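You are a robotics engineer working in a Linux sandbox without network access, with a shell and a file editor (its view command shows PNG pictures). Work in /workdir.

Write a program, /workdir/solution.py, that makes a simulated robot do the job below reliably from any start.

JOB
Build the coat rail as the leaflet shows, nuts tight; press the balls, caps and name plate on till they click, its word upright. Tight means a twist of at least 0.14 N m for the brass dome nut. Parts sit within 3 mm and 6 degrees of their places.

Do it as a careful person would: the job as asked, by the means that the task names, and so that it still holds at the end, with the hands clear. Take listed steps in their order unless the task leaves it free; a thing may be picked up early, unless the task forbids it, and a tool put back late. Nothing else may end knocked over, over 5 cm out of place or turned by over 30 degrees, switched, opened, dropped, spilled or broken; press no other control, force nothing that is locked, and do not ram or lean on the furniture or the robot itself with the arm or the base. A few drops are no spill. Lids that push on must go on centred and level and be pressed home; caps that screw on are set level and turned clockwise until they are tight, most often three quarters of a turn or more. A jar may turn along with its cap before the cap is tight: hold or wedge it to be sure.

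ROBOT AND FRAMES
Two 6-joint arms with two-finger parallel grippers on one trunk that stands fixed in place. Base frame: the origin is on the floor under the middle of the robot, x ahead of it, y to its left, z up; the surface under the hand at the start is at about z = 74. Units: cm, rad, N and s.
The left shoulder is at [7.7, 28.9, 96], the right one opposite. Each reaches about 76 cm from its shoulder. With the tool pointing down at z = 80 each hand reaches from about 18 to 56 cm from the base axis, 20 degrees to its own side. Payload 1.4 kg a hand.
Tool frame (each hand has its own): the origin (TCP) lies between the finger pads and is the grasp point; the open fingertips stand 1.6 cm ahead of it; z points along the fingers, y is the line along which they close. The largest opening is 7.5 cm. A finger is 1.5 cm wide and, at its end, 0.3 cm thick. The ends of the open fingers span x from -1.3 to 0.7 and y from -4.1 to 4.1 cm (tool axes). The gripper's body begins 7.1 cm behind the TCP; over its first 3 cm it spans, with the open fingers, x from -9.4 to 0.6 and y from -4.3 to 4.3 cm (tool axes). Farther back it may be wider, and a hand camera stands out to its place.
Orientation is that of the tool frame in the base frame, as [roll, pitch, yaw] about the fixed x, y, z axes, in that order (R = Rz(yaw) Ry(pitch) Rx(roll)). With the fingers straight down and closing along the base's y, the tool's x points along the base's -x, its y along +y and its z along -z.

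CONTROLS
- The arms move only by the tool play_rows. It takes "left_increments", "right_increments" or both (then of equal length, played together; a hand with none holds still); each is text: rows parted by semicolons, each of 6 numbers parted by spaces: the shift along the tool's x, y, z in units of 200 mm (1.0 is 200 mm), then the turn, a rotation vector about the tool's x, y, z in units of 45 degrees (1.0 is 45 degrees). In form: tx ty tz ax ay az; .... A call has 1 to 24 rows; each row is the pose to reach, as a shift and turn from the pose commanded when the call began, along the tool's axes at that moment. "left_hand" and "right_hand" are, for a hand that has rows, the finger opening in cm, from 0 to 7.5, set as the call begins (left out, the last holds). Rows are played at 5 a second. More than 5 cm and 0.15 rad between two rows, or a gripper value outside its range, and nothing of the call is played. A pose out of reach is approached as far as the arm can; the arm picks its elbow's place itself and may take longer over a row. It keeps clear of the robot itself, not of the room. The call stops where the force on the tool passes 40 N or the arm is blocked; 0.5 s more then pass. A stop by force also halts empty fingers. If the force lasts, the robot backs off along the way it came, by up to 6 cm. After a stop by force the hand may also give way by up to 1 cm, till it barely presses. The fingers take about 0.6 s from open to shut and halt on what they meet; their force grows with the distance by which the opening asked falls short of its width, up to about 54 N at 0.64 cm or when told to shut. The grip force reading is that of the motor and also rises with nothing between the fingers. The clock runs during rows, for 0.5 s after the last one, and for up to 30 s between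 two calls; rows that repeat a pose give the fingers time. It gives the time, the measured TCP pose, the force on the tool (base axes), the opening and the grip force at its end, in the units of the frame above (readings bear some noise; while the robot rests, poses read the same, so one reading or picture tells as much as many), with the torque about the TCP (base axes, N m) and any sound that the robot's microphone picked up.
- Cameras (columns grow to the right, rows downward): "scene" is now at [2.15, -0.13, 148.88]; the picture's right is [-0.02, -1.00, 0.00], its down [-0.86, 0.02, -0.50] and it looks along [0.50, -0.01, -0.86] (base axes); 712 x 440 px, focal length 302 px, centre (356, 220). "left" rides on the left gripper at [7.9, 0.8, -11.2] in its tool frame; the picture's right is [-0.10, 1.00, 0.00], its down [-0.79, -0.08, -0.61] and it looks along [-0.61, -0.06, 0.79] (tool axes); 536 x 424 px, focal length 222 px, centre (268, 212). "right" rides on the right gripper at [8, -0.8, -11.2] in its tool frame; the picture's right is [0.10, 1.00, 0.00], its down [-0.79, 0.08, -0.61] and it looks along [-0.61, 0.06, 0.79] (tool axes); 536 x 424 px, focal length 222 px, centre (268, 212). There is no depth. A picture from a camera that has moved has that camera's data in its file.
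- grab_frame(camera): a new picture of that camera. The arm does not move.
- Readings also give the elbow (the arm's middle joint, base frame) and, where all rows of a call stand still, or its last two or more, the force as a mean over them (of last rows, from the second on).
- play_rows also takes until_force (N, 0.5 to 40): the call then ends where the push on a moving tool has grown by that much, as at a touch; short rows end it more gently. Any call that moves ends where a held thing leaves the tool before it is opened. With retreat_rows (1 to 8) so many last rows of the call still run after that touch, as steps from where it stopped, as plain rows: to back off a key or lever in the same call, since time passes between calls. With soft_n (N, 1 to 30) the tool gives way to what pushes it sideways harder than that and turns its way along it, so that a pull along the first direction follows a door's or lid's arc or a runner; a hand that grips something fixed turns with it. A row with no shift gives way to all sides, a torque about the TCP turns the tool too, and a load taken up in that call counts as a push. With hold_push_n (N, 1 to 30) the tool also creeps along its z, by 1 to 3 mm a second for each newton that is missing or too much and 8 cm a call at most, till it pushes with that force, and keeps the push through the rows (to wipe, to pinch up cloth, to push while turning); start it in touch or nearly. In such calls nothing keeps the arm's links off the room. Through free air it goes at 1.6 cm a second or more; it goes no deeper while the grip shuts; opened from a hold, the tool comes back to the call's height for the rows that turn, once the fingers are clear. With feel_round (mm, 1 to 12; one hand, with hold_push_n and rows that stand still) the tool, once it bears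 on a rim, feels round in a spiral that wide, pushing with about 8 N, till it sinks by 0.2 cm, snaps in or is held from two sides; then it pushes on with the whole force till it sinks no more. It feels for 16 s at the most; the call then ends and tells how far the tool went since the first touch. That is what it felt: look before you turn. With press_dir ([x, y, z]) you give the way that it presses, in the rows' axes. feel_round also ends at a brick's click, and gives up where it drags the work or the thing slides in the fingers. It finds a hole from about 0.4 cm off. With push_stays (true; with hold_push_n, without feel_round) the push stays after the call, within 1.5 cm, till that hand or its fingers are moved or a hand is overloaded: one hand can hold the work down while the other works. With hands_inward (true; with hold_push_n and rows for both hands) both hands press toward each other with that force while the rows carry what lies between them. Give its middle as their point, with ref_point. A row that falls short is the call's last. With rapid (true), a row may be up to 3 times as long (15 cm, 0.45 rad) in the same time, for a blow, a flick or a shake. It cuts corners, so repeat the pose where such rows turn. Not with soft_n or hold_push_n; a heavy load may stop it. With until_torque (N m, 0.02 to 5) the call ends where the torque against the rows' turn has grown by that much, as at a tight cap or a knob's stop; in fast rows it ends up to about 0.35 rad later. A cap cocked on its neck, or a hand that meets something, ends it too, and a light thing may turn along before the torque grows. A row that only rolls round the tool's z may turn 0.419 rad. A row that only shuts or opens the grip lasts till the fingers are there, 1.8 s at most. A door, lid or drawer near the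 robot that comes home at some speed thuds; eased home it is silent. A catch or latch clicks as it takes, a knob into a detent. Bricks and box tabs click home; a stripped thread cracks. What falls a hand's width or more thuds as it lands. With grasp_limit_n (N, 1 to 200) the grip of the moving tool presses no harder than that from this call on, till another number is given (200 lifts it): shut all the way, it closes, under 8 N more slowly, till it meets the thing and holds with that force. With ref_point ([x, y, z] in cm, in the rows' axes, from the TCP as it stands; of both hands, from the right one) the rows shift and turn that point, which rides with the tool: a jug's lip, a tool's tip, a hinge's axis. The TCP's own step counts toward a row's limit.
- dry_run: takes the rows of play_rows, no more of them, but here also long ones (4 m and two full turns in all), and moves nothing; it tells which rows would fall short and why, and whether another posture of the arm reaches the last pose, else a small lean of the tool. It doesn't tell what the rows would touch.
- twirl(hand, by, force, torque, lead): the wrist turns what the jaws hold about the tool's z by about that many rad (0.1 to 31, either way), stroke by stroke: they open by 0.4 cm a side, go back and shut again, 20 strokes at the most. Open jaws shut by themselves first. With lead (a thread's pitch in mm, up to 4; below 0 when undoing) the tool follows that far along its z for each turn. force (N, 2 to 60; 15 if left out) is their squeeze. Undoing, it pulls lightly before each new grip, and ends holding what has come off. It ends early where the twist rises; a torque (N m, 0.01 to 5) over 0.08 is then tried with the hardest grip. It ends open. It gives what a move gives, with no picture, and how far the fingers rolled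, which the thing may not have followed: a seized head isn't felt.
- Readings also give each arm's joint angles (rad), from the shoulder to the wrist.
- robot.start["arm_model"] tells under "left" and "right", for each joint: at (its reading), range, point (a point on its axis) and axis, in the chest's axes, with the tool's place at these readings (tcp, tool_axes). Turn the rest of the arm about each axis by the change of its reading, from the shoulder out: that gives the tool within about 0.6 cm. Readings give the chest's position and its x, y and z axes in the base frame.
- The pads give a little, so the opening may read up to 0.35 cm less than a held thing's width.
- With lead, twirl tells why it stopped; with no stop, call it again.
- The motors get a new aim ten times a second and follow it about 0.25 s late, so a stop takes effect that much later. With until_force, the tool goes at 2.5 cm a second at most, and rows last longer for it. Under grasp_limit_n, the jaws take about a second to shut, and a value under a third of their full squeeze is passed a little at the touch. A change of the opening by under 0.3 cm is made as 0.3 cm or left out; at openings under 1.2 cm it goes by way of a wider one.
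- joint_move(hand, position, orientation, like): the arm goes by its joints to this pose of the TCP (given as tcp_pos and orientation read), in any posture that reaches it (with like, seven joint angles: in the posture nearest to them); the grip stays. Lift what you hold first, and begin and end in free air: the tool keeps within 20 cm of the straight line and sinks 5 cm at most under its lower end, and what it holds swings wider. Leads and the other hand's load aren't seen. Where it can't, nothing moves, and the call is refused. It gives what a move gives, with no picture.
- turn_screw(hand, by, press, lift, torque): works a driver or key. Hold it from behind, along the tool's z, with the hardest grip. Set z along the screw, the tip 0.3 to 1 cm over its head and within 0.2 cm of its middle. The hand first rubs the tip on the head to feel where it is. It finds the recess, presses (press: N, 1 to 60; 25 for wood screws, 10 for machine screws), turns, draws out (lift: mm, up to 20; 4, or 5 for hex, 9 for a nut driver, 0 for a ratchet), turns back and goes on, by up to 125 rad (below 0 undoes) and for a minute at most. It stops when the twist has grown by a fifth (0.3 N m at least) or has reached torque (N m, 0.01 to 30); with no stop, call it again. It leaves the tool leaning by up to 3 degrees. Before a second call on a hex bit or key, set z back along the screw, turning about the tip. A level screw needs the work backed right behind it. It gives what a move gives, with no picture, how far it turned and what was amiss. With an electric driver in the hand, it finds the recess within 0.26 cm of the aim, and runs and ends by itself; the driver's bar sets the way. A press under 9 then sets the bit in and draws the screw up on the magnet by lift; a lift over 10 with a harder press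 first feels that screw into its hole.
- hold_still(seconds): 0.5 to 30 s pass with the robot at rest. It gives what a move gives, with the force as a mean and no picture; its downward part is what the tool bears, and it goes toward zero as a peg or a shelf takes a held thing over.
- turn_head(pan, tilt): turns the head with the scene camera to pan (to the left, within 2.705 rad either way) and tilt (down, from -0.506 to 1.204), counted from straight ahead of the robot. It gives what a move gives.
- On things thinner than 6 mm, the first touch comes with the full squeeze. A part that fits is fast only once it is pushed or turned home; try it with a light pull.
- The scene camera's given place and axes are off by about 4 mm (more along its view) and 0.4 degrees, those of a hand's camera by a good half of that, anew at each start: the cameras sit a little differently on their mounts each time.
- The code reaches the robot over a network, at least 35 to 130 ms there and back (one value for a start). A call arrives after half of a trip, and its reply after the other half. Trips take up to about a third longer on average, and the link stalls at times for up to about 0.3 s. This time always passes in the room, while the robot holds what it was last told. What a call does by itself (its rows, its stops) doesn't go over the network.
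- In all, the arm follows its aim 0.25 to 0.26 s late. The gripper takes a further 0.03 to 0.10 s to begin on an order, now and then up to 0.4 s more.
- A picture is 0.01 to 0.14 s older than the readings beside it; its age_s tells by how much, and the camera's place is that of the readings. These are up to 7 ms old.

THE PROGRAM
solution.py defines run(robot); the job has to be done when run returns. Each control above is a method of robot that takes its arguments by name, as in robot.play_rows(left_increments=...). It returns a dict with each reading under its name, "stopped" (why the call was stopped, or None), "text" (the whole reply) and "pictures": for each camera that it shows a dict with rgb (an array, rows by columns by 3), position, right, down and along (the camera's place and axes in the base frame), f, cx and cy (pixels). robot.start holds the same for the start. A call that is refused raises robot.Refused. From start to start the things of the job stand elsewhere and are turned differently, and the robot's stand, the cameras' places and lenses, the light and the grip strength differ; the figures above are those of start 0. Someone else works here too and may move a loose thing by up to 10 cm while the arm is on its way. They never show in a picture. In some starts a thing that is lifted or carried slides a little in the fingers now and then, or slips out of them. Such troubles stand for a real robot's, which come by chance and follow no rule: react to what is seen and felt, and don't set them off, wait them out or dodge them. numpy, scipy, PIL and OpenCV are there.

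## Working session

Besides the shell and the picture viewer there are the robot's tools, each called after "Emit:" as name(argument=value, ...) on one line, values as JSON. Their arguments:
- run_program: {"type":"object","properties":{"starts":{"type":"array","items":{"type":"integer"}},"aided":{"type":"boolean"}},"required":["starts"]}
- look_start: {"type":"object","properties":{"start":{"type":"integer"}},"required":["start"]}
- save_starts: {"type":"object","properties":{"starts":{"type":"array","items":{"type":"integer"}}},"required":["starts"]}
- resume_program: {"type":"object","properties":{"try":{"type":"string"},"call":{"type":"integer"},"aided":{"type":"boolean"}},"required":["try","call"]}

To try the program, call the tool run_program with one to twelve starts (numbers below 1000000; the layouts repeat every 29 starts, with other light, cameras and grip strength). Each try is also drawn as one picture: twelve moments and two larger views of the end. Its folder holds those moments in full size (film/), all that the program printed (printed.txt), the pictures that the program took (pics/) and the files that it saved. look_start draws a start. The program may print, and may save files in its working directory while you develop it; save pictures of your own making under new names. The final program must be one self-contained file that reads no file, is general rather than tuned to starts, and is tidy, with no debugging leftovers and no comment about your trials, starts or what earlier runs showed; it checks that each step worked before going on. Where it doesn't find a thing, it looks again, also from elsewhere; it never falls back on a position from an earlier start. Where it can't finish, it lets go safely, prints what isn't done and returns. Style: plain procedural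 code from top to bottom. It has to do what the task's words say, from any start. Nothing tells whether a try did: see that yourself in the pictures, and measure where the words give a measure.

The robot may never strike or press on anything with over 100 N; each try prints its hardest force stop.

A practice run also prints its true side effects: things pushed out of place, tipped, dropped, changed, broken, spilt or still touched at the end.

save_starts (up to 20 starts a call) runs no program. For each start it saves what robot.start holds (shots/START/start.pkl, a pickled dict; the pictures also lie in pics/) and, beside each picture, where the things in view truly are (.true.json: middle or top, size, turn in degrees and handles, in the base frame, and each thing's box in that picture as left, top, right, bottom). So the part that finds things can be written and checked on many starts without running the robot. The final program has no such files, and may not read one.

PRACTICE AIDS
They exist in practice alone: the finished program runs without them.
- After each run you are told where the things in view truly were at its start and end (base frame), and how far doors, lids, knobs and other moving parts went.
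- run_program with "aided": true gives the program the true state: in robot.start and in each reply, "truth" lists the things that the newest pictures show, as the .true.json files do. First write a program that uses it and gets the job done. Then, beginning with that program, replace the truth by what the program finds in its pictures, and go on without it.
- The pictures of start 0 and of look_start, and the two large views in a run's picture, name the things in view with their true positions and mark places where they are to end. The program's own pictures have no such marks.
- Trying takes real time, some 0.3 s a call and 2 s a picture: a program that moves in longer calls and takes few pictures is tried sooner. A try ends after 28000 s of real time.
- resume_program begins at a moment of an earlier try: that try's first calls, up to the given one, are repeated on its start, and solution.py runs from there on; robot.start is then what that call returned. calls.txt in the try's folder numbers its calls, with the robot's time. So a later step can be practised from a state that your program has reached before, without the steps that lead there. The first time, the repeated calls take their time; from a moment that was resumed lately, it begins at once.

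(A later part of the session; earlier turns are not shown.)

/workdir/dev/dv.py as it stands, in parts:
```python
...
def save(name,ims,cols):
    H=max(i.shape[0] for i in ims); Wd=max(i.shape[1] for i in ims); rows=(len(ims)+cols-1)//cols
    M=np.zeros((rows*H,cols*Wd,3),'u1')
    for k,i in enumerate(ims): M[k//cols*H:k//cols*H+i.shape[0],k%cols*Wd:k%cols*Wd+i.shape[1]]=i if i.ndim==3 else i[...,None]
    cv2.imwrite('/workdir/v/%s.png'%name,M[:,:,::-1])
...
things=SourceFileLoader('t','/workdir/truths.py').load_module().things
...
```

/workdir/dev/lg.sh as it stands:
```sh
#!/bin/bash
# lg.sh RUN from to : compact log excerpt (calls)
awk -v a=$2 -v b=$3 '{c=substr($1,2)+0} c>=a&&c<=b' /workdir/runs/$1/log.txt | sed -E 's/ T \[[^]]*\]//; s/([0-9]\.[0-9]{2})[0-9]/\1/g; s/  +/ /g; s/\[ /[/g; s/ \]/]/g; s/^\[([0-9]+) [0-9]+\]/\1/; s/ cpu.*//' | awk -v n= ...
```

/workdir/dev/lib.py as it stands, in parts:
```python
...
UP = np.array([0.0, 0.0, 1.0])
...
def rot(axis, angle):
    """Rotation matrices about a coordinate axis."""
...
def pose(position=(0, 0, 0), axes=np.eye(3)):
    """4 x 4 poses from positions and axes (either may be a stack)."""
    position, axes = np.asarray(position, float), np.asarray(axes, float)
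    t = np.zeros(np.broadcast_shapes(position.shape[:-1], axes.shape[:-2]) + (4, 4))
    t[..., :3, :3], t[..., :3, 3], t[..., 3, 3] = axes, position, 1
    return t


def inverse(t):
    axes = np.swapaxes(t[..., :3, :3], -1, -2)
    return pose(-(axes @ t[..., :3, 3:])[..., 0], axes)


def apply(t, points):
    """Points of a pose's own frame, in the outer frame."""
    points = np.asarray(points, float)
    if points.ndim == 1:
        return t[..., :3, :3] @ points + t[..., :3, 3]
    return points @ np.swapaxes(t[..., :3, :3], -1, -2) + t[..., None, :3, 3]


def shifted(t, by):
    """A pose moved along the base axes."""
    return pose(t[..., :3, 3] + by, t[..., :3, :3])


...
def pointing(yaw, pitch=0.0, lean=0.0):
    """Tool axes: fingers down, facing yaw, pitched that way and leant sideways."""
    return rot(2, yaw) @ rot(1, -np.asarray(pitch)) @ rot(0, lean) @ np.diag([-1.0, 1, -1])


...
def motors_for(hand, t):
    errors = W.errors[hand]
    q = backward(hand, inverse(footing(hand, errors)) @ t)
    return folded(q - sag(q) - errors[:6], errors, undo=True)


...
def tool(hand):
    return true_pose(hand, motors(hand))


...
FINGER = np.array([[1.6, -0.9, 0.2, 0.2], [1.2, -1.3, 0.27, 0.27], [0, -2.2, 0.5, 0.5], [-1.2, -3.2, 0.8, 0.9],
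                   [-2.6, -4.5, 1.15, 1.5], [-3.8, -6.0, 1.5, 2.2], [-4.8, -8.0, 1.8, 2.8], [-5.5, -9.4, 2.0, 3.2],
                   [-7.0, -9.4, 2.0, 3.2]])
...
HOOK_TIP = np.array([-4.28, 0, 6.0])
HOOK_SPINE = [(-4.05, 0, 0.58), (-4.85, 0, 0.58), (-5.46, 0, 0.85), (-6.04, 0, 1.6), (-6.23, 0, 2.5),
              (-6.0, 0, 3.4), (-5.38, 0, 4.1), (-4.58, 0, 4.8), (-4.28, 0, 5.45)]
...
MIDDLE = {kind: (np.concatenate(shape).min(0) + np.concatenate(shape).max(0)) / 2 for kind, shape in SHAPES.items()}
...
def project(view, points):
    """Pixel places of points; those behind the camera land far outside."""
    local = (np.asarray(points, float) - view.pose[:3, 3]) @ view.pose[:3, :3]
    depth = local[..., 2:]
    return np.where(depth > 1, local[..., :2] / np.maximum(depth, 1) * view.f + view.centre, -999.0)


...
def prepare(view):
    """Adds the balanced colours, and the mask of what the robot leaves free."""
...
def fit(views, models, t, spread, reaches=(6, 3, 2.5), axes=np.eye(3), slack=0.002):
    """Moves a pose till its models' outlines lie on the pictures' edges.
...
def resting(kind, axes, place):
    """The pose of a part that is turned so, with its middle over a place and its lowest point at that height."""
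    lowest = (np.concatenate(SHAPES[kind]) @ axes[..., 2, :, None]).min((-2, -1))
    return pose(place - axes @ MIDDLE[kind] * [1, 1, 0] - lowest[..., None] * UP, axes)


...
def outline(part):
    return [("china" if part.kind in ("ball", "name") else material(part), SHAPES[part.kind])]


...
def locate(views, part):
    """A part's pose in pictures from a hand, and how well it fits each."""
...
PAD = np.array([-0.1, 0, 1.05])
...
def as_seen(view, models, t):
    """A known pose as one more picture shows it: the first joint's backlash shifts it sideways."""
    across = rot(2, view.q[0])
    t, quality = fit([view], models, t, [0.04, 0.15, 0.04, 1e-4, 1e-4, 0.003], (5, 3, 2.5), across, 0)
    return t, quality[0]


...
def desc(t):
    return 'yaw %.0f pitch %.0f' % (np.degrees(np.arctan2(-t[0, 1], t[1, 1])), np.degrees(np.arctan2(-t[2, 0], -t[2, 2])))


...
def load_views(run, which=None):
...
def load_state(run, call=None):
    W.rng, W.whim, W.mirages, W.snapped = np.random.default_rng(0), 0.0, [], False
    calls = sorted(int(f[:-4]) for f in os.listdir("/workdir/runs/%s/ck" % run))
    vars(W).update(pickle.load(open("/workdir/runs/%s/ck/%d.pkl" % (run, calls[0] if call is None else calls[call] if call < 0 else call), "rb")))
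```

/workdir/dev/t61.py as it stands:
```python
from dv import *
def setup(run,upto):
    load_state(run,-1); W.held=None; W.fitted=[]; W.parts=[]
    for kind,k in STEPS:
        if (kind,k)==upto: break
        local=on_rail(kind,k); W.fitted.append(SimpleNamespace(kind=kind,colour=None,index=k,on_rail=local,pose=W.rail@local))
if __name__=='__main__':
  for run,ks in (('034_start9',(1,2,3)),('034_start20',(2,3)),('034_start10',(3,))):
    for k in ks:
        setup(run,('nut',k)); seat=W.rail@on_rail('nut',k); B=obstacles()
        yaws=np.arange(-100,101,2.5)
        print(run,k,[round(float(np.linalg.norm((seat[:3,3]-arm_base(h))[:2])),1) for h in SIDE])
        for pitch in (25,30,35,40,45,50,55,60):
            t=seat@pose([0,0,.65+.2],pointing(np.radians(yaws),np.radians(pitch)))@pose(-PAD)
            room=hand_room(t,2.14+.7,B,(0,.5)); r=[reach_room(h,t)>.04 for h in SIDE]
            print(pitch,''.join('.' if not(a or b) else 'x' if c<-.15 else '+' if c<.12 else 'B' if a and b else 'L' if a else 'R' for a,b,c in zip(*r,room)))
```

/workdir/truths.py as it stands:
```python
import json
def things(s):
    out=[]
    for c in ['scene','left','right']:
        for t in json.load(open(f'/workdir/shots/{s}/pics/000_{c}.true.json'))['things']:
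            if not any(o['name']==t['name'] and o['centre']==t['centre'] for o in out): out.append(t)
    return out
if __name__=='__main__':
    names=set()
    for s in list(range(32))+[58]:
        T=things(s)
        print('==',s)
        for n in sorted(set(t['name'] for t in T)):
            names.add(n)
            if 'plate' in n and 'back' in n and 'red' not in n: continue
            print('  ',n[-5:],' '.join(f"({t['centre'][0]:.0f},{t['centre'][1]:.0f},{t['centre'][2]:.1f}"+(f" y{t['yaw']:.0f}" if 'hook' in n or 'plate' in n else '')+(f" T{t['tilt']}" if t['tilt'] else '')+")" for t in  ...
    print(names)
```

```bash
cd /workdir/dev; cat sv.py; sed -n 22,30p ../runs/035_start9/log.txt | cut -c1-400; ls ../runs/035_start67/pics | awk -F_ '$1>=232 && $1<=256'
```

```text
"""sv.py run tagfilter scale cols [crop x0,y0,x1,y1] : montage of a run's pictures"""
from dv import *
run=sys.argv[1]; sel=sys.argv[2].split(','); sc=float(sys.argv[3]); cols=int(sys.argv[4])
box=[int(a) for a in sys.argv[5].split(',')] if len(sys.argv)>5 else None
ims=[]
for v in load_views(run):
    if sel==['all'] or v.tag in sel or str(v.n) in sel:
        im=v.rgb if box is None else v.rgb[box[1]:box[3],box[0]:box[2]]
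        im=cv2.resize((255*(im/255.)**.75).astype('u1'),None,fx=sc,fy=sc,interpolation=cv2.INTER_CUBIC if sc>1 else cv2.INTER_AREA)
        cv2.putText(im,'%d %s'%(v.n,v.tag),(3,14),0,.5,(255,255,0),1); ims.append(im)
save('a',ims,cols)
[120 252] plan right direct 4.170 4.860 yaw -0 pitch 50 [3.36]
[126 263]    rail [ 0.107 -0.066 -0.096] 0.000 [0.392 0.344 0.419] [-2.777  2.716  0.425]
[128 266]    over [ 0.014 -0.056 -0.058] 0.357
[131 269]    down [-0.054  0.016 -0.082] [0.7 0.1 1. ]
[132 270]    shut 3.290 3.360
[134 272]    held [-0.006 -0.021  0.119] [ 0.004  0.006 -0.007] [0.487] 3.290
[135 272]    >> play_rows {} ['stopped in row 5 (right hand): the held thing left the tool; the commanded pose is now the measured one']
[135 274] TROUBLE the arm was stopped on its way
[136 275] GAVE UP plate 3 the arm was stopped on its way
233_left.json
233_left.png
235_left.json
235_left.png
237_left.json
237_left.png
239_left.json
239_left.png
255_left.json
255_left.png
```

```bash
cd /workdir/dev; export OMP_NUM_THREADS=1 OPENBLAS_NUM_THREADS=1; cat > t70.py <<'EOF'
from dv import *
vs=load_views('035_start67')
ims=[]
for v in vs:
    n=int(os.path.basename(v.file).split('_')[0])
    if 236<=n<=256:
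        print(n,v.tag,v.camera)
        ims.append(cv2.resize((255*(v.rgb/255.)**.75).astype('u1'),None,fx=1.3,fy=1.3))
save('a',ims[:4],2)
EOF
python t70.py; ./lg.sh 035_start67 242 262 | cut -c1-200; sed -n 1,400p ../runs/035_start67/calls.txt | sed -n 236,244p | cut -c1-300
```

```text
237 hover left
239 hover left
255 check left
242 TROUBLE the fingers missed a hook
250 rail [0.20 0.08 -0.11] -0.00 [0.60 0.45 0.60] [1.05 -0.75 0.44]
250 check hook 2 [0.11 -0.31 0.24] [-0.01 -0.01 -0.02] [0.04 0.03 0.04]
250 truth [63.2, 16.4, 80.3] err [0.26 -12.97 -0.12] yaw -90.00 tilt 0
260 examine left hook [62.10 49.66 77.] -> [62.33 49.38 76.90] tilt 0 yaw 160 [0.52 0.40 0.38]
260 truth [62.2, 49.4, 77.3] err [0.14 -0.01 -0.4] yaw 71.00 tilt 0
260 plan left staged 4.52 2.70 yaw 48 pitch 40 [1.2]
262 over [-0.08 -0.08 0.05] 0.56
236 351.4 s grab_frame
237 354.8 s play_rows
238 354.8 s grab_frame
239 356.0 s play_rows
240 356.8 s play_rows
241 358.0 s play_rows
242 359.0 s play_rows
243 360.4 s play_rows
244 364.6 s play_rows
```

View /workdir/v/a.png

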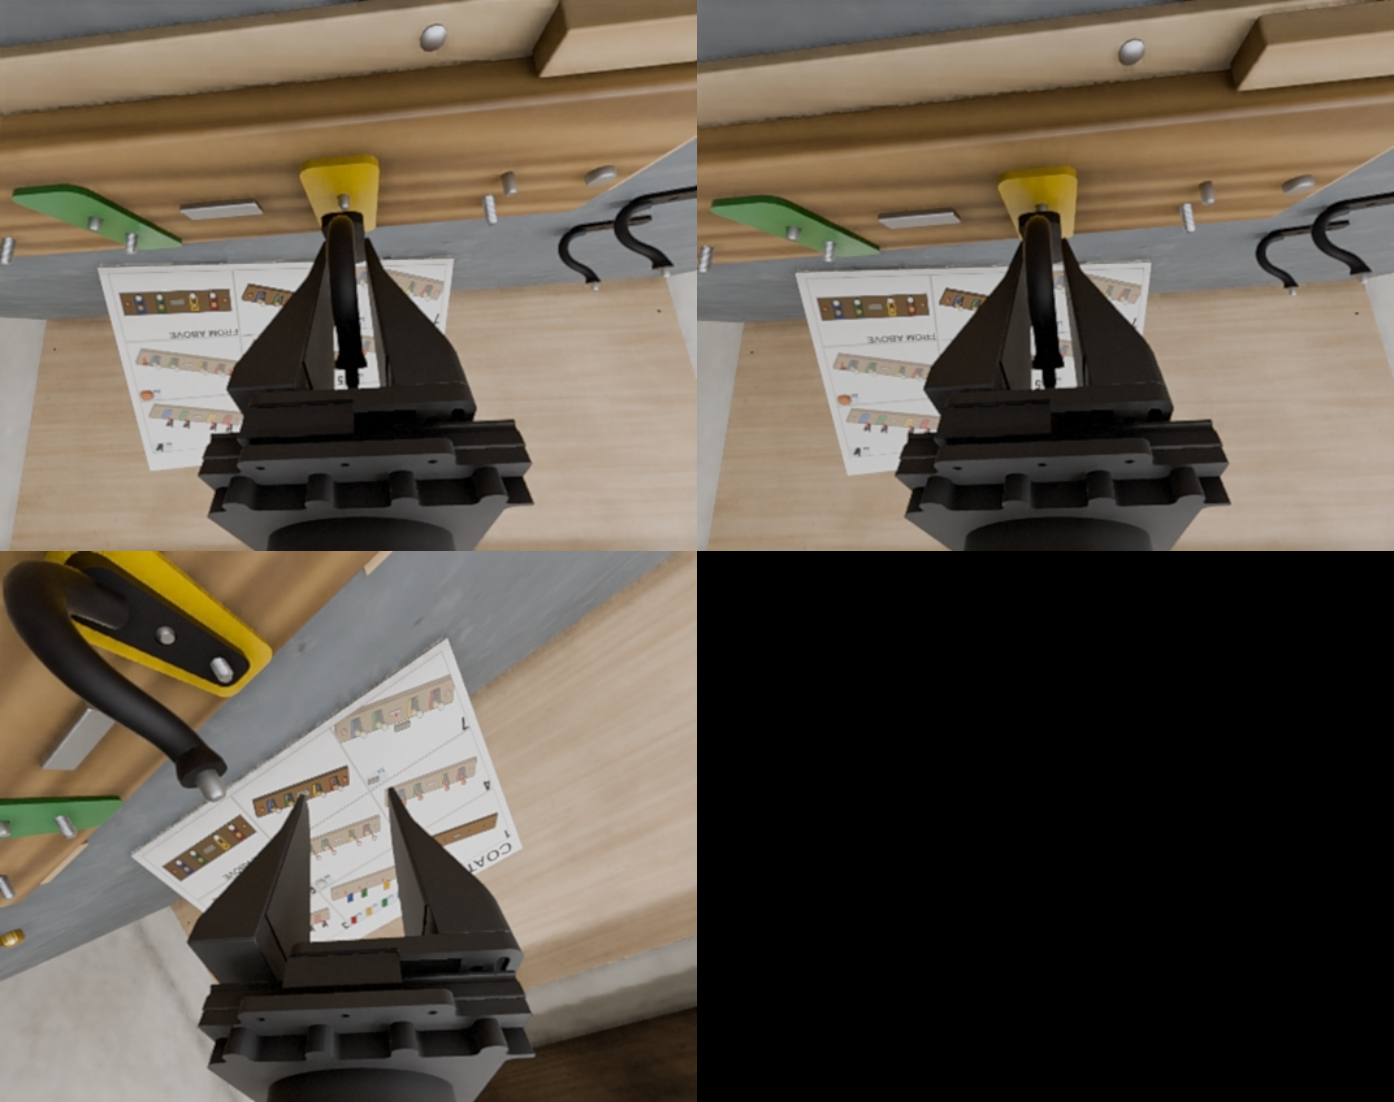

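```bash
cd /workdir/dev; export OMP_NUM_THREADS=1 OPENBLAS_NUM_THREADS=1; cat > t70.py <<'EOF'
from dv import *
vs=load_views('035_start67')
overs=[v for v in vs if v.tag=='over']
for v in overs: print(v.n, v.tool[:3,3].round(1), desc(v.tool))
v=[v for v in overs if abs(v.tool[0,3]-72)<3 and abs(v.tool[1,3]-40)<5][0]
ims=[cv2.resize((255*(u.rgb/255.)**.6).astype('u1'),None,fx=1.3,fy=1.3) for u in vs if v.n-2<=u.n<=v.n+1]
save('a',ims,2)
EOF
python t70.py
```

```text
38 [47.3 24.6 79.2] yaw -0 pitch 30
54 [47.   3.5 79.1] yaw 0 pitch 40
70 [57.5 38.3 78.3] yaw -0 pitch 40
83 [72.7 40.4 82.7] yaw 16 pitch 59
91 [63.3 48.2 82.8] yaw 48 pitch 40
99 [54.5 43.4 78.1] yaw 63 pitch 50
115 [47.4 -3.4 78.6] yaw -100 pitch 30
134 [52.4 -9.5 78.4] yaw -70 pitch 40
150 [ 45.  -13.8  78.1] yaw 6 pitch 50
158 [44.5 56.2 78.1] yaw 88 pitch 50
```

View /workdir/v/a.png

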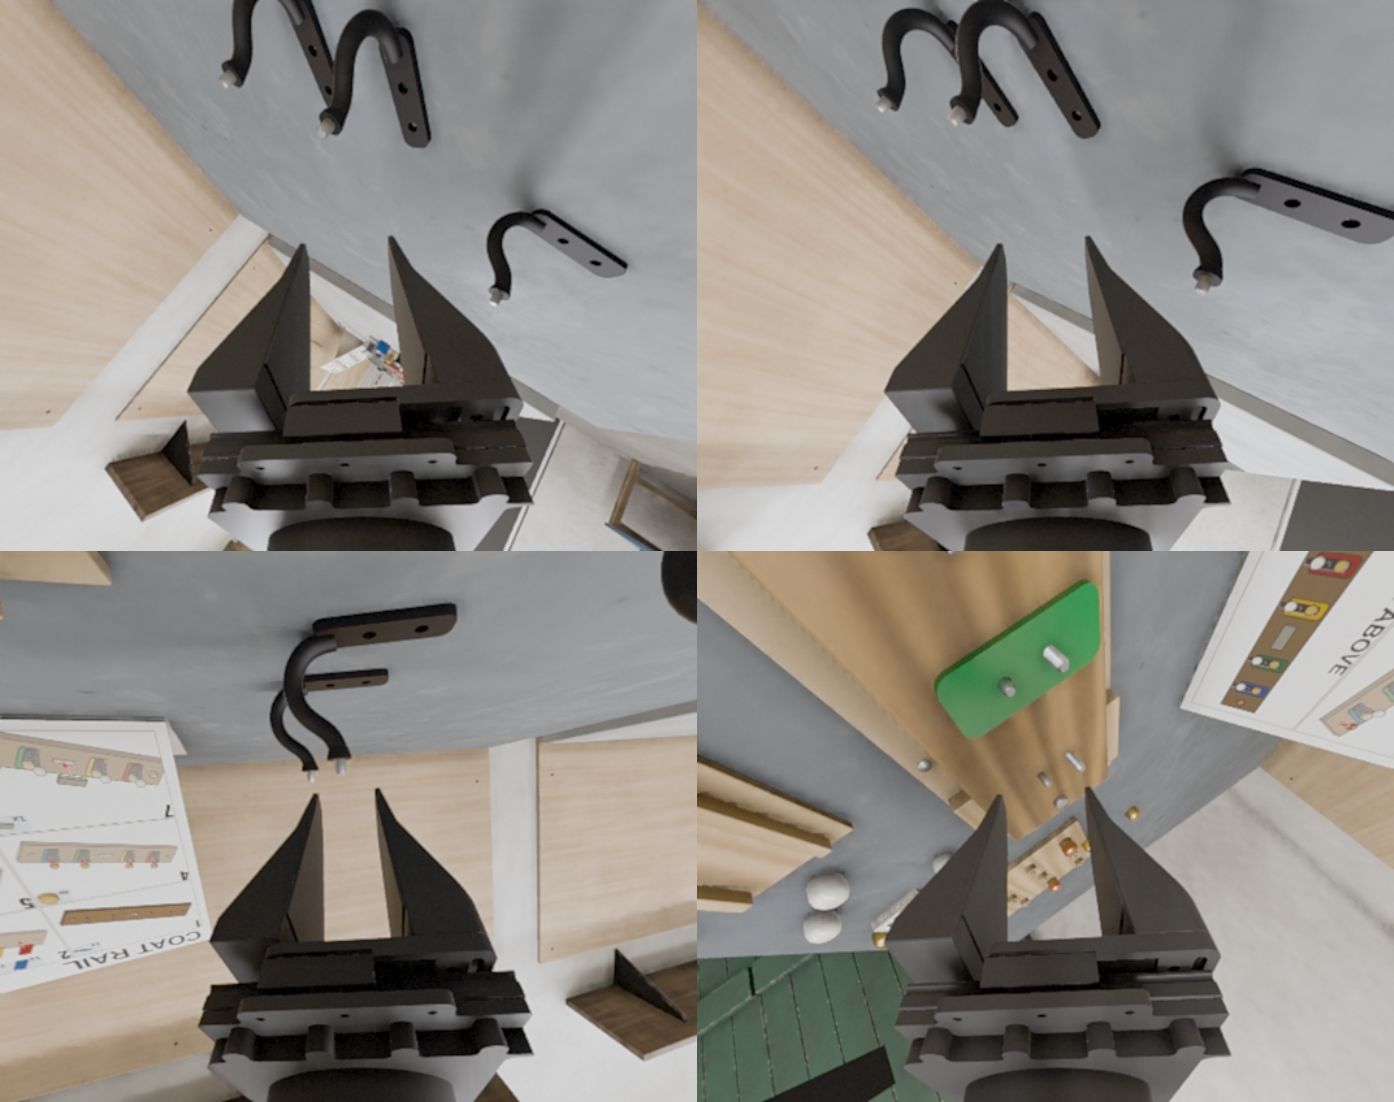

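```bash
cd /workdir/dev; export OMP_NUM_THREADS=1 OPENBLAS_NUM_THREADS=1; cat dv.py | head -40; cat > t70.py <<'EOF'
from dv import *
load_state('035_start67',-1)
vs=load_views('035_start67',[80,81,82,83])
for v in vs: prepare(v)
part=SimpleNamespace(kind='hook',colour=None,pose=resting('hook',rot(2,np.radians(106)),np.array([73.55,42.39,74.])))
t,q=locate(vs[:3],part); print(apply(t,MIDDLE['hook']),q,[v.swivel for v in vs[:3]])
print('tip',apply(t,HOOK_TIP))
v=vs[3]
t1,q=as_seen(v,outline(part),t); print('as seen',apply(t1,HOOK_TIP),q)
t2,q=fit([v],outline(part),t1,[0.5,0.5,0.02,1e-3,1e-3,0.05],(5,3,2.5),slack=0); print('free xy',apply(t2,HOOK_TIP),q)
t2,q=fit([v],outline(part),t1,[0.5,0.5,0.5,1e-3,1e-3,0.05],(5,3,2.5),slack=0); print('free xyz',apply(t2,HOOK_TIP),q)
print('q',v.q, motors_for('left',shifted(v.tool,-2.3*UP)))
print('tip in tool at bottom',apply(inverse(shifted(v.tool,-2.3*UP)),apply(t1,HOOK_TIP)))
EOF
python t70.py; cat ../runs/035_start67/printed.txt | head; ls ../runs/035_start67 ../runs/035_start67/film
```

```text
from lib import *
def rect(v,T,ax,ay,rx,ry,sc=30,gam=.6,off=(0,0,0),grid=1):
    """picture redrawn on a plane of frame T; ax -> columns, ay -> rows (vectors in T)"""
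    a,b=np.meshgrid(np.arange(rx[0],rx[1],1/sc),np.arange(ry[0],ry[1],1/sc))
    P=apply(T,(a[...,None]*np.array(ax,float)+b[...,None]*np.array(ay,float)+off).reshape(-1,3)).reshape(a.shape+(3,))
    im=(255*(sample(v.rgb,project(v,P),cv2.INTER_CUBIC)/255.)**gam).astype('u1').copy()
    o=im.copy()
    if grid:
      for x in np.arange(np.ceil(rx[0]),rx[1],grid):
        c=int(round((x-rx[0])*sc)); cv2.line(o,(c,0),(c,im.shape[0]),(255,0,0) if x==0 else (0,255,255),1)
        cv2.putText(im,'%g'%x,(c+1,10),0,.33,(255,0,0),1)
      for y in np.arange(np.ceil(ry[0]),ry[1],grid):
        c=int(round((y-ry[0])*sc)); cv2.line(o,(0,c),(im.shape[1],c),(255,0,0) if y==0 else (0,255,255),1)
        cv2.putText(im,'%g'%y,(1,c-1),0,.33,(255,0,0),1)
    return cv2.addWeighted(im,.75,o,.25,0)
def save(name,ims,cols):
    H=max(i.shape[0] for i in ims); Wd=max(i.shape[1] for i in ims); rows=(len(ims)+cols-1)//cols
    M=np.zeros((rows*H,cols*Wd,3),'u1')
    for k,i in enumerate(ims): M[k//cols*H:k//cols*H+i.shape[0],k%cols*Wd:k%cols*Wd+i.shape[1]]=i if i.ndim==3 else i[...,None]
    cv2.imwrite('/workdir/v/%s.png'%name,M[:,:,::-1])
def sview(pic):
    v=SimpleNamespace(camera='scene',rgb=pic['rgb'],f=pic['f'],centre=np.array([pic['cx'],pic['cy']])-.5)
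    v.given=v.pose=pose(pic['position'],Rotation.from_matrix(np.c_[pic['right'],pic['down'],pic['along']]).as_matrix()); return v
from importlib.machinery import SourceFileLoader
things=SourceFileLoader('t','/workdir/truths.py').load_module().things
def old_views(run):
    out=[]
    for e in pickle.load(open('/workdir/runs/%s/log.pkl'%run,'rb')):
        v=sview(e['pic']); v.camera=e['cam']; v.tag=e.get('tag')
        if v.camera!='scene':
            W.reply=e['read']; v.q=motors(v.camera); v.gap=gap(v.camera); v.tool=true_pose(v.camera,v.q); v.pose=v.tool@mount(v.camera)
        out.append(v)
    return out
def crop(v,c,half=2.2,n=200,gam=.8,grid=0):
    d=unit(np.array(c)-v.pose[:3,3]); r=unit(np.cross(d,UP)); dn=np.cross(d,r)
    return rect(v,pose(c,np.c_[r,dn,d]),[1,0,0],[0,1,0],(-half,half),(-half,half),sc=n/2/half,gam=gam,grid=grid)
COL=dict(plate=(255,255,255),hook=(255,0,255),nut=(255,0,0),ball=(0,0,255),cap=(0,255,0),name=(255,128,0))
def draw(v,parts,sc=3,box=None,fix=True):
    im=cv2.resize(v.rgb,None,fx=sc,fy=sc,interpolation=cv2.INTER_CUBIC); allp=[]
    L=[(SHAPES[p.kind],p.pose,COL[p.kind],'%.2f'%getattr(p,'score',0)) for p in parts]
[73.56  42.401 76.955] [0.46  0.42  0.528] [np.float64(0.0015052512371237113), np.float64(-0.001199288217338), np.float64(-0.0003308963169104114)]
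tip [74.053 40.77  79.941]
as seen [74.065 40.509 79.984] 0.5352124597002816
free xy [74.049 40.505 79.989] [0.537]
free xyz [74.045 40.505 79.991] [0.537]
q [ 0.129  1.101  1.077 -0.082 -0.133 -0.105] [ 0.129  1.146  1.085 -0.135 -0.133 -0.105]
tip in tool at bottom [-0.282 -0.276  1.39 ]
../runs/035_start67:
calls.txt
ck
film
film.png
log.txt
pics
printed.txt
rows.pkl
solution.py
views.pkl

../runs/035_start67/film:
00_0s.png
01_39s.png
02_76s.png
03_113s.png
04_172s.png
05_240s.png
06_294s.png
07_380s.png
08_523s.png
09_642s.png
10_715s.png
11_823s.png
```

```bash
cd /workdir/dev; export OMP_NUM_THREADS=1 OPENBLAS_NUM_THREADS=1; cat > t70.py <<'EOF'
from dv import *
vs=[v for v in load_views('035_start67') if v.camera=='scene']
print([v.n for v in vs])
ims=[]
for v in vs:
    if 75<v.n<92:
        c=project(v,np.array([72,43,76.])).astype(int)
        ims.append(cv2.resize((255*(v.rgb[c[1]-45:c[1]+55,c[0]-60:c[0]+70]/255.)**.7).astype('u1'),None,fx=4,fy=4,interpolation=cv2.INTER_CUBIC))
save('a',ims,2)
print([(a['name'],a['centre']) for a in things(9) if 'hook' in a['name']])
EOF
python t70.py
```

```text
[0, 31, 47, 63, 79, 87, 108, 124, 143]
[('swan neck hook', [57.6, 38.1, 77.3]), ('swan neck hook', [79.7, 41.4, 77.3]), ('swan neck hook', [73.5, 42.2, 77.3]), ('swan neck hook', [62.2, 49.4, 77.3])]
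```

View /workdir/v/a.png

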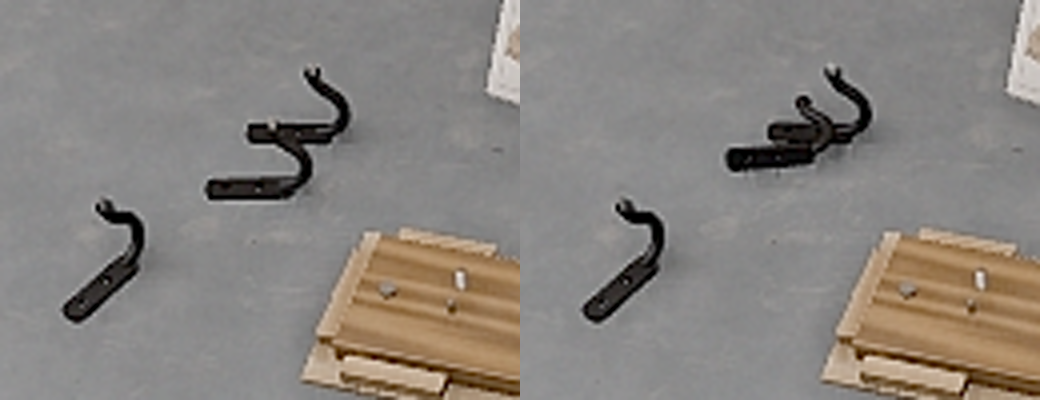

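```bash
cd /workdir/dev; grep -h -A3 "examine .* hook" ../runs/035_start96/log.txt ../runs/035_start39/log.txt | grep -v truth | cut -c1-170 | head -30; grep -h -B1 -A4 "plan .*\[1.2\]" ../runs/03[25]_start*/log.txt | grep "plan\|shut" | cut -c1-100 | paste - - | awk '{print $4,$5,$6,$9,$11,$12,$15,$16}' | sort | uniq -c | sort -k6n | head -70
```

```text
[115 213] examine left hook [73.521 42.259 77.   ] -> [73.511 42.283 76.967] tilt 1 yaw 106 [0.502 0.632 0.577]
[115 213] plan left staged 4.123 2.700 yaw 16 pitch 60 [1.2]
[117 218]    over [-0.042  0.155  0.013] 0.580
--
[144 265] examine left hook [79.685 41.412 77.   ] -> [79.659 41.588 77.074] tilt 1 yaw 103 [0.589 0.564 0.485]
[144 265] plan left staged 6.456 2.700 yaw 3 pitch 66 [1.2]
[146 269]    over [ 0.049 -0.263 -0.049] 0.631
--
[76 130] examine left hook [80.412 47.097 77.   ] -> [80.097 47.251 77.138] tilt 0 yaw 42 [0.63  0.607 0.626]
[76 130] plan left staged 6.279 2.700 yaw 12 pitch 66 [1.2]
[78 134]    over [ 0.011  0.225 -0.019] 0.606
--
[248 365] examine left hook [38.513 44.951 77.   ] -> [38.636 45.159 77.1  ] tilt 0 yaw -147 [0.621 0.562 0.552]
[248 365] plan left staged 3.274 3.300 yaw 33 pitch -10 [1.8]
[250 370]    over [-0.046 -0.025 -0.033] 0.453
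--
[270 396] examine left hook [41.  43.5 77. ] -> [40.896 43.446 77.153] tilt 0 yaw -60 [0.529 0.551 0.534]
[270 396] plan left direct 0.088 3.300 yaw -60 pitch 20 [1.8]
[276 406]    rail [0.002 0.018 0.118] -0.002 [0.567 0.403 0.646] [ 1.986 -3.739  2.391]
--
[322 468] examine left hook [54.838 56.498 77.   ] -> [54.845 56.815 77.154] tilt 1 yaw 129 [0.54  0.622 0.583]
[322 468] plan left staged 4.219 2.700 yaw 84 pitch 41 [1.2]
[324 471]    over [ 0.033 -0.053 -0.052] 0.576
--
[344 496] examine left hook [54.5 57.  77. ] -> [54.725 57.042 77.204] tilt 0 yaw 30 [0.519 0.492 0.531]
[344 496] plan left direct 0.169 3.300 yaw 30 pitch 30 [1.8]
[350 507]    rail [ 0.107  0.028 -0.012] -0.002 [0.534 0.418 0.675] [ 0.531  1.664 -1.558]
      1 left staged 4.817 134 -33 [1.2] shut 1.120
      1 left staged 4.901 -29 -33 [1.2] shut 1.120
      1 left staged 4.431 150 -32 [1.2] shut 1.110
      1 left staged 6.049 92 -24 [1.2] shut 1.120
      1 right staged 5.164 162 -23 [1.2] shut 1.110
      1 left staged 8.393 100 6 [1.2] shut 1.140
      1 left staged 3.829 51 30 [1.2] shut 1.120
      1 left staged 3.875 41 40 [1.2] shut 1.120
      1 left staged 4.320 38 40 [1.2] shut 1.120
      1 left staged 4.528 48 40 [1.2] shut 1.130
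      1 left staged 4.041 49 41 [1.2] shut 1.110
      1 left staged 4.219 84 41 [1.2] shut 1.120
      1 left staged 10.651 -49 47 [1.2] shut 1.120
      1 left staged 3.965 30 50 [1.2] shut 1.120
      1 left staged 3.983 15 51 [1.2] shut 1.120
      1 left staged 4.087 29 60 [1.2] shut 1.110
      1 left staged 4.123 16 60 [1.2] shut 1.110
      1 left staged 4.381 16 60 [1.2] shut 0.000
      1 left staged 6.279 12 66 [1.2] shut 1.120
      1 left staged 6.456 3 66 [1.2] shut 1.120
      1 left staged 5.293 9 70 [1.2] shut 1.120
      1 left staged 5.323 66 70 [1.2] shut 1.120
```

```bash
cd /workdir/dev; export OMP_NUM_THREADS=1 OPENBLAS_NUM_THREADS=1; cat > t71.py <<'EOF'
from dv import *
sp=np.array(HOOK_SPINE,float); sp=np.concatenate([np.linspace(a,b,20) for a,b in zip(sp,sp[1:])])
zs=np.arange(1.6,-2,-0.05); face=np.array([(x,s*0.57,z) for z in zs for x in np.arange(np.interp(-z,-FINGER[:,0],FINGER[:,1]),0.71,0.05) for s in (1,-1)])
def neck(t): 
    p=apply(t,face); return np.linalg.norm(p[:,None]-sp,axis=2).min()-0.46
ring=HOOK_TIP-[0,0,0.08]
for pitch in (-30,0,20,40,50,60,70):
    out=[]
    for name,c,d in (('now',-0.2 if pitch<65 else -0.1,0 if pitch<65 else -0.2),('a',0.1,0.25),('b',0.25,0.25),('c',0.15,0),('d',0.15,-0.1)):
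        t=pose(HOOK_TIP+[0,0,c],pointing(np.pi/2,np.radians(pitch)))@pose(-PAD)@pose([0,0,d])
        r=apply(inverse(t),ring)
        out.append('%s neck %.2f tip %.2f low %.2f'%(name,neck(t),1.6-r[2],0.7-r[0]))
    print(pitch,' | '.join(out))
EOF
python t71.py
```

```text
-30 now neck -0.07 tip 0.65 low 0.74 | a neck -0.07 tip 0.64 low 0.89 | b neck -0.01 tip 0.51 low 0.97 | c neck 0.07 tip 0.35 low 0.92 | d neck 0.12 tip 0.25 low 0.92
0 now neck -0.03 tip 0.67 low 0.80 | a neck -0.01 tip 0.62 low 0.80 | b neck 0.06 tip 0.47 low 0.80 | c neck 0.12 tip 0.32 low 0.80 | d neck 0.16 tip 0.22 low 0.80
20 now neck -0.05 tip 0.66 low 0.84 | a neck -0.03 tip 0.63 low 0.74 | b neck 0.03 tip 0.49 low 0.69 | c neck 0.10 tip 0.33 low 0.72 | d neck 0.14 tip 0.23 low 0.72
40 now neck -0.13 tip 0.64 low 0.88 | a neck -0.14 tip 0.66 low 0.68 | b neck -0.07 tip 0.55 low 0.59 | c neck 0.02 tip 0.37 low 0.65 | d neck 0.07 tip 0.27 low 0.65
50 now neck -0.24 tip 0.63 low 0.89 | a neck -0.14 tip 0.68 low 0.66 | b neck -0.07 tip 0.59 low 0.55 | c neck -0.04 tip 0.40 low 0.62 | d neck 0.00 tip 0.30 low 0.62
60 now neck -0.24 tip 0.61 low 0.90 | a neck -0.07 tip 0.71 low 0.64 | b neck -0.01 tip 0.64 low 0.51 | c neck -0.05 tip 0.44 low 0.60 | d neck -0.03 tip 0.34 low 0.60
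70 now neck -0.11 tip 0.36 low 0.82 | a neck -0.03 tip 0.74 low 0.63 | b neck 0.03 tip 0.69 low 0.49 | c neck -0.01 tip 0.47 low 0.58 | d neck -0.01 tip 0.37 low 0.58
```

```bash
cd /workdir/dev; for s in 20 38; do grep "stroke" ../runs/035_start$s/log.txt | awk 'NR%14==1' | cut -c1-150; echo; done; grep -c stroke ../runs/035_start10/log.txt; grep "stroke\|TROUBLE" ../runs/035_start10/log.txt | awk 'NR%10==1 || /TROUBLE/' | cut -c1-150
```

```text
[236 330]    stroke 0.0 0.00 0.22 True [ 0.202 -0.111  0.905] F [ 3.  -2.1  1.2] T [ 0.04  0.08 -0.01] gap 2.070
[264 372]    stroke 3.1 0.00 0.23 True [ 0.224 -0.079  0.814] F [ 4.  -3.2 -0.2] T [0.06 0.12 0.02] gap 2.070
[292 413]    stroke 6.3 0.00 0.23 True [ 0.308 -0.03   0.852] F [ 3.5 -2.5  0.4] T [-0.01  0.09  0.05] gap 2.070
[320 454]    stroke 9.4 0.00 0.22 True [0.455 0.032 0.732] F [ 6.1 -4.3  0. ] T [ 0.   -0.08  0.04] gap 2.070
[383 552]    stroke 1.6 0.01 0.23 True [0.554 0.462 1.46 ] F [-8.5 -3.8  8.4] T [-0.02  0.04  0.05] gap 2.070
[411 593]    stroke 4.8 0.00 0.23 True [0.623 0.585 1.666] F [-6.3 -2.8  5.7] T [0.05 0.01 0.04] gap 2.070
[439 635]    stroke 7.9 0.00 0.23 True [0.635 0.479 1.326] F [-4.9 -3.4  7.2] T [0.01 0.06 0.  ] gap 2.070
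[467 676]    stroke 11.1 0.01 0.24 True [0.744 0.577 1.435] F [-4.9 -1.5  8.5] T [0.08 0.03 0.02] gap 2.070
[495 718]    stroke 14.3 0.00 0.23 True [0.511 0.676 1.152] F [-5.  -2.6  5. ] T [-0.02  0.08  0.04] gap 2.070
[523 759]    stroke 17.5 0.01 0.23 True [0.185 0.271 0.362] F [-4.6 -3.2  2.8] T [ 0.09 -0.13  0.02] gap 2.070
[551 802]    stroke 20.7 0.00 0.24 True [0.497 0.517 1.038] F [-4.8 -2.4  7.1] T [0.21 0.03 0.02] gap 2.040
[579 843]    stroke 23.9 0.01 0.23 True [-0.332  0.117 -0.263] F [-3.7 -2.9  0.3] T [ 0.05 -0.15  0.  ] gap 2.040
[607 885]    stroke 27.0 0.01 0.23 True [-0.213  0.142 -0.05 ] F [-4.4 -3.8  1.2] T [ 0.18 -0.1   0.03] gap 2.040
[642 929]    stroke 29.4 -0.01 0.01 False [-0.186  0.211 -0.029] F [1.3 1.  2.1] T [ 0.06  0.02 -0.04] gap 2.070

[292 442]    stroke 0.0 0.00 0.22 True [ 0.24  -0.039  0.456] F [-1.7  0.5  1.6] T [-0.01  0.07  0.05] gap 2.090
[320 484]    stroke 3.1 -0.00 0.22 True [ 0.209 -0.159  0.425] F [ 1.  -0.5  2.6] T [-0.05  0.04  0.06] gap 2.090
[348 527]    stroke 6.2 0.00 0.22 True [ 0.231 -0.114  0.317] F [ 2.4 -1.9  1.7] T [0.07 0.17 0.04] gap 2.090
[376 570]    stroke 9.2 0.00 0.22 True [ 0.334 -0.135  0.147] F [ 2.2 -1.1  1.4] T [-0.01  0.17  0.07] gap 2.070
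[404 611]    stroke 12.2 0.00 0.22 True [ 0.331 -0.187  0.015] F [ 2.7 -2.5  1.8] T [0.03 0.15 0.06] gap 2.040
[432 653]    stroke 15.3 -0.00 0.22 True [ 0.331 -0.141 -0.134] F [-2.2  0.2  2.9] T [-0.03  0.    0.06] gap 2.040
[460 697]    stroke 18.3 0.00 0.22 True [ 0.259 -0.175 -0.364] F [-0.8  0.7  4. ] T [-0.07  0.11  0.06] gap 2.060
[488 741]    stroke 21.4 -0.00 0.22 True [ 0.35  -0.246 -0.456] F [ 2.8 -1.2  1.7] T [-0.01  0.18  0.05] gap 2.060
[517 786]    stroke 24.2 0.00 0.22 True [ 0.181 -0.057  0.103] F [-0.5  0.5  1.1] T [-0.04  0.03  0.05] gap 2.090
[545 830]    stroke 27.3 0.00 0.22 True [ 0.228 -0.072  0.125] F [ 2.  -1.9  1.5] T [-0.08  0.09  0.03] gap 2.090
[573 873]    stroke 30.4 0.01 0.23 True [ 0.209 -0.01  -0.053] F [-1.7  0.1  2. ] T [-0.02 -0.01  0.06] gap 2.070
[601 916]    stroke 33.6 0.00 0.22 True [ 0.219 -0.024 -0.248] F [ 1.9 -2.   1.6] T [-0.05  0.16  0.06] gap 2.040
[629 959]    stroke 36.8 0.00 0.18 False [ 0.159 -0.085 -0.291] F [-1.9  1.4 -2.7] T [-0.06 -0.12 -0.17] gap 2.040

131
[222 345] TROUBLE a nut has moved
[292 450]    stroke 2.0 0.01 0.22 True [ 0.104 -0.046  0.34 ] F [ 1.  -1.8 -1.2] T [-0.21  0.11  0.05] gap 2.100
[312 482]    stroke 4.1 0.01 0.22 True [ 0.105 -0.023  0.327] F [-0.7 -1.9  0.1] T [-0.14  0.1   0.05] gap 2.060
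[332 512]    stroke 6.3 0.00 0.21 True [ 0.078 -0.045  0.307] F [-0.9 -1.2  0.2] T [-0.13  0.08  0.04] gap 2.060
[352 543]    stroke 8.4 0.00 0.22 True [0.098 0.016 0.278] F [-1.8 -2.9  0.1] T [-0.01  0.07  0.05] gap 2.030
[372 574]    stroke 10.6 0.01 0.22 True [0.067 0.034 0.37 ] F [ 0.6 -1.3 -0.4] T [-0.15 -0.13  0.04] gap 2.030
[392 605]    stroke 12.7 0.00 0.23 True [ 0.089 -0.038  0.52 ] F [-0.9 -1.4  0. ] T [-0.12  0.09  0.05] gap 2.050
[412 636]    stroke 14.9 0.00 0.22 True [ 0.008 -0.032  0.339] F [-1.  -2.5 -0.5] T [-0.12  0.05  0.09] gap 2.060
[432 667]    stroke 17.0 0.01 0.22 True [0.015 0.05  0.568] F [ 3.5  3.1 -0.4] T [-0.21  0.08  0.03] gap 2.080
[452 698]    stroke 19.2 0.01 0.22 True [-0.05   0.033  0.489] F [-0.4 -2.6  0.6] T [-0.09  0.05  0.1 ] gap 2.080
[472 729]    stroke 21.3 0.00 0.22 True [-0.054  0.045  0.588] F [ 1.3 -0.9 -0.2] T [-0.16  0.05  0.04] gap 2.060
[492 759]    stroke 23.4 0.01 0.22 True [-0.108  0.     0.649] F [-0.1 -0.5  0.2] T [-0.12 -0.06  0.02] gap 2.020
[512 790]    stroke 25.6 0.01 0.22 True [-0.174  0.015  0.569] F [-0.1 -1.6  0.9] T [-0.22  0.03  0.08] gap 2.030
[532 820]    stroke 27.7 0.01 0.22 True [-0.194  0.028  0.728] F [ 0.  -2.6  0.2] T [-0.19  0.02  0.04] gap 1.980
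[534 824] TROUBLE a nut has come off
[556 866] TROUBLE the rail cannot be made out
```

```bash
cd /workdir/dev; cat ed.py; cat t66.py; cat t63.py; python - <<'EOF'
import sys; sys.path.insert(0,'.')
from dv import *
for a in things(20): print(a['name'],a['centre'],a['yaw'])
EOF
```

```text
def sub(f,a,b,n=1):
    s=open(f).read(); assert s.count(a)>=1,(f,a); open(f,'w').write(s.replace(a,b) if n==0 else s.replace(a,b,n))
def cut(f,start,end,new):
    s=open(f).read(); i=s.index(start); j=s.index(end,i) if end else len(s); open(f,'w').write(s[:i]+new+s[j:])
from t63 import *
from t61 import setup
ims=[]
for s,kind,at,upto in ((1,'name',(66,2),('name',0)),(8,'name',(69,3),('name',0)),(9,'nut',(75,-32),('nut',3)),(20,'ball',(75,-16),('ball',3)),(20,'name',(76,16),('plate',0)),(20,'name',(76,16),('name',0))):
    load_state('034_start%d'%s,-1); parts=W.parts; setup('034_start%d'%s,upto); W.whim=0
    p=min([p for p in parts if p.kind==kind],key=lambda p:np.linalg.norm(middle_of(p)[:2]-at)); order=list(FITTING)
    W.parts=[q for q in parts if order.index(q.kind)>order.index(upto[0]) or upto[0]=='plate' or q is p]
    trace=[]
    for i in range(12):
        t0=time.time()
        if grippable(p): print(s,kind,'grippable',middle_of(p).round(1)); break
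        B=obstacles(p); done=False
        for n,shift in enumerate(sweeps(p,B)[:30]):
            for hand in sorted(SIDE, key=lambda one: one != nearest_hand(middle_of(p))):
                st=sweep_pose(hand,p,shift,B)
                if st is not None: done=True; break
            if done: break
        if not done: print(s,kind,'STUCK',middle_of(p).round(1),'%.1fs'%(time.time()-t0)); break
        print('  ',n,hand,middle_of(p).round(1),shift.round(1),desc(st),st[:3,1].round(2),'tip %.2f'%(tip_height(st)-74),'%.1fs'%(time.time()-t0))
        trace.append(SimpleNamespace(kind=kind,pose=p.pose)); p.pose=shifted(p.pose,shift)
    W.parts+=trace; ims.append(draw(None,s)[50:400])
save('a',ims,2)
from dv import *
import glob
def draw(run,s,fn=None,extra=()):
    S=5; im=np.full((110*S,170*S,3),255,np.uint8)
    P=lambda p:(np.stack([(100-p[...,1])*S,(110-p[...,0])*S],-1)).astype(np.int32)
    def poly(pts,c,f=False):
        h=cv2.convexHull(P(pts))
        cv2.fillPoly(im,[h],c) if f else cv2.polylines(im,[h],True,c,1)
    for n,sh in FIXTURES.items():
        for pc in sh: poly(apply(getattr(W,n),pc),(120,80,30))
    poly(apply(W.leaflet,SHEET),(0,0,0))
    for h in SIDE:
        for r in (60,66,70,75): cv2.circle(im,P(arm_base(h)).tolist(),r*S,(200,200,255),1)
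    for p in W.parts:
        for pc in SHAPES[p.kind]: poly(apply(p.pose,pc),dict(hook=(0,0,0),nut=(200,160,0),ball=(150,150,150),cap=(200,80,0),name=(0,150,200),plate=(0,200,0))[p.kind],True)
    for a in things(s):
        if any(k in a['name'] for k in('hook','nut','ball','name')): cv2.circle(im,P(np.array(a['centre'])).tolist(),3,(255,0,0),-1)
    cv2.putText(im,str(s),(10,30),0,1,(0,0,0),2)
    return im
if __name__=='__main__':
    ims=[]
    for s in (9,10,20,8):
        load_state('034_start%d'%s,-1); ims.append(draw(None,s))
        print(s,[(a['name'][:5],np.round(a['centre'],1).tolist(),round(a['yaw'])) for a in things(s) if min(np.hypot(a['centre'][0]-6,a['centre'][1]-y) for y in(30,-30))>63 and any(k in a['name'] for k in('hook','nut','ball','name','cap'))], [offset(W.errors[h]).round(1) for h in SIDE])
    save('a',ims,2)
red back plate [48.1, 15.3, 75.7] -80.0
swan neck hook [68.4, 43.3, 77.3] -66.0
yellow back plate [45.7, 29.1, 75.7] -80.0
swan neck hook [52.8, 47.3, 77.3] -81.0
green back plate [49.4, 8.4, 75.7] -80.0
swan neck hook [52.5, 40.8, 77.3] -89.0
blue back plate [46.9, 22.2, 75.7] -80.0
swan neck hook [45.2, 51.8, 77.3] -8.0
brass dome nut [47.7, -2.6, 74.9] 154.0
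white ball [69.9, -34.2, 75.0] 80.0
brass dome nut [46.8, -31.2, 74.9] -100.0
white ball [57.3, -10.8, 75.0] 53.0
brass dome nut [43.2, -8.0, 74.9] 133.0
white ball [75.2, -15.7, 75.0] 144.0
brass dome nut [51.2, -33.8, 74.9] 0.0
white ball [51.2, -30.0, 75.0] -165.0
```

```bash
cd /workdir/dev; grep -n "SWEEP\|  at \|  to \|examine\|TROUBLE" ../runs/035_start78/log.txt | cut -c1-190 | head -40
```

```text
4:[75 132] examine left name [76.528 15.995 74.5  ] -> [76.408 16.072 74.64 ] tilt 0 yaw -27 [0.959 0.956 0.929]
5:[75 132] SWEEP left name [76.408 16.072 74.64 ] [0. 8. 0.] yaw 76 pitch 9 [-0.665  0.171 -0.727] 74.740
6:[78 137]    at [0.182 0.033 0.333] [-4.2  0.2  2.1]
7:[80 142]    to [-0.04   8.551 -0.03 ] [ 0.5  0.1 -0.9]
8:[91 172] examine left name [76.568 16.224 74.5  ] -> [76.447 16.226 74.577] tilt 0 yaw -27 [0.954 0.94  0.946]
9:[91 172] SWEEP left name [76.447 16.226 74.577] [0. 8. 0.] yaw 61 pitch 26 [-0.633  0.352 -0.689] 74.677
10:[94 177]    at [ 0.253 -0.009  0.448] [-1.   0.3  0.7]
11:[96 182]    to [-0.06   8.476 -0.3  ] [-1.3  0.6  0.6]
12:[107 211] examine left name [76.568 16.224 74.5  ] -> [76.327 16.296 74.695] tilt 0 yaw -27 [0.95  0.954 0.958]
13:[107 211] SWEEP left name [76.327 16.296 74.695] [0. 8. 0.] yaw -91 pitch 22 [ 0.728 -0.007  0.686] 74.795
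14:[110 216]    at [ 0.287 -0.098  0.381] [1.1 0.2 1.2]
15:[112 221]    to [-0.077  8.522 -0.202] [ 3.2 -0.8  0. ]
16:[124 253] examine left name [76.568 16.474 74.5  ] -> [76.482 16.42  74.634] tilt 0 yaw -27 [0.954 0.952 0.952]
17:[124 253] SWEEP left name [76.482 16.42  74.634] [0. 6. 0.] yaw 81 pitch 13 [-0.699  0.114 -0.706] 74.734
18:[127 258]    at [ 0.262 -0.054  0.417] [-2.3  0.7  0.5]
19:[129 262]    to [-0.022  6.434 -0.206] [ 3.  -1.3 -1.1]
20:[140 292] examine left name [76.568 16.724 74.5  ] -> [76.608 16.354 74.494] tilt 0 yaw -28 [0.955 0.931 0.961]
21:[140 292] SWEEP left name [76.608 16.354 74.494] [0. 8. 0.] yaw 83 pitch 2 [-0.681  0.08  -0.728] 74.600
22:[144 300]    at [ 0.35  -0.123  0.629] [ 4.6 -1.9  0.7]
23:[146 306]    to [-0.017  8.593 -0.074] [ 3.9  0.5 -1.4]
24:[158 337] examine left name [76.568 16.724 74.5  ] -> [76.626 16.78  74.562] tilt 0 yaw -27 [0.944 0.92  0.933]
25:[158 337] SWEEP left name [76.626 16.78  74.562] [0. 8. 0.] yaw 58 pitch 26 [-0.6    0.377 -0.706] 74.662
26:[162 345]    at [ 0.224 -0.087  0.461] [-2.1  0.5  1.4]
27:[164 351]    to [ 0.084  8.455 -0.009] [ 5.4  0.  -1.7]
28:[175 380] examine left name [76.743 17.039 74.5  ] -> [76.666 16.866 74.508] tilt 0 yaw -27 [0.909 0.943 0.931]
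29:[175 380] SWEEP left name [76.666 16.866 74.508] [0. 8. 0.] yaw 69 pitch 22 [-0.674  0.264 -0.69 ] 74.608
30:[179 388]    at [ 0.327 -0.063  0.502] [ 1.5 -0.3  1.1]
31:[181 394]    to [-0.044  8.455 -0.208] [ 1.1 -0.3 -1.4]
32:[192 427] examine left name [76.818 16.974 74.5  ] -> [76.616 16.918 74.569] tilt 0 yaw -28 [0.955 0.958 0.952]
33:[192 427] SWEEP left name [76.616 16.918 74.569] [0. 8. 0.] yaw -94 pitch 24 [ 0.697 -0.054  0.715] 74.669
34:[196 435]    at [ 0.391 -0.009  0.41 ] [-4.   0.4  3.2]
35:[198 440]    to [-0.077  8.524 -0.305] [ 2.7 -0.5  0.6]
36:[209 473] examine left name [76.784 17.272 74.5  ] -> [76.604 17.148 74.647] tilt 0 yaw -27 [0.925 0.956 0.955]
37:[209 473] SWEEP left name [76.604 17.148 74.647] [0. 8. 0.] yaw 83 pitch 15 [-0.696  0.082 -0.713] 74.747
38:[213 482]    at [ 0.29  -0.024  0.347] [-4.4  0.   2. ]
39:[215 487]    to [-0.087  8.543 -0.341] [ 2.2 -0.3 -0.9]
40:[226 518] examine left name [76.858 17.456 74.5  ] -> [76.797 17.253 74.437] tilt 0 yaw -28 [0.946 0.943 0.948]
41:[226 518] SWEEP left name [76.797 17.253 74.437] [0. 8. 0.] yaw 64 pitch 16 [-0.609  0.295 -0.737] 74.600
42:[230 527]    at [ 0.355 -0.036  0.577] [ 2.4 -0.2  1.3]
43:[232 532]    to [ 0.028  8.557 -0.053] [-3.7  0.   1.5]
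```

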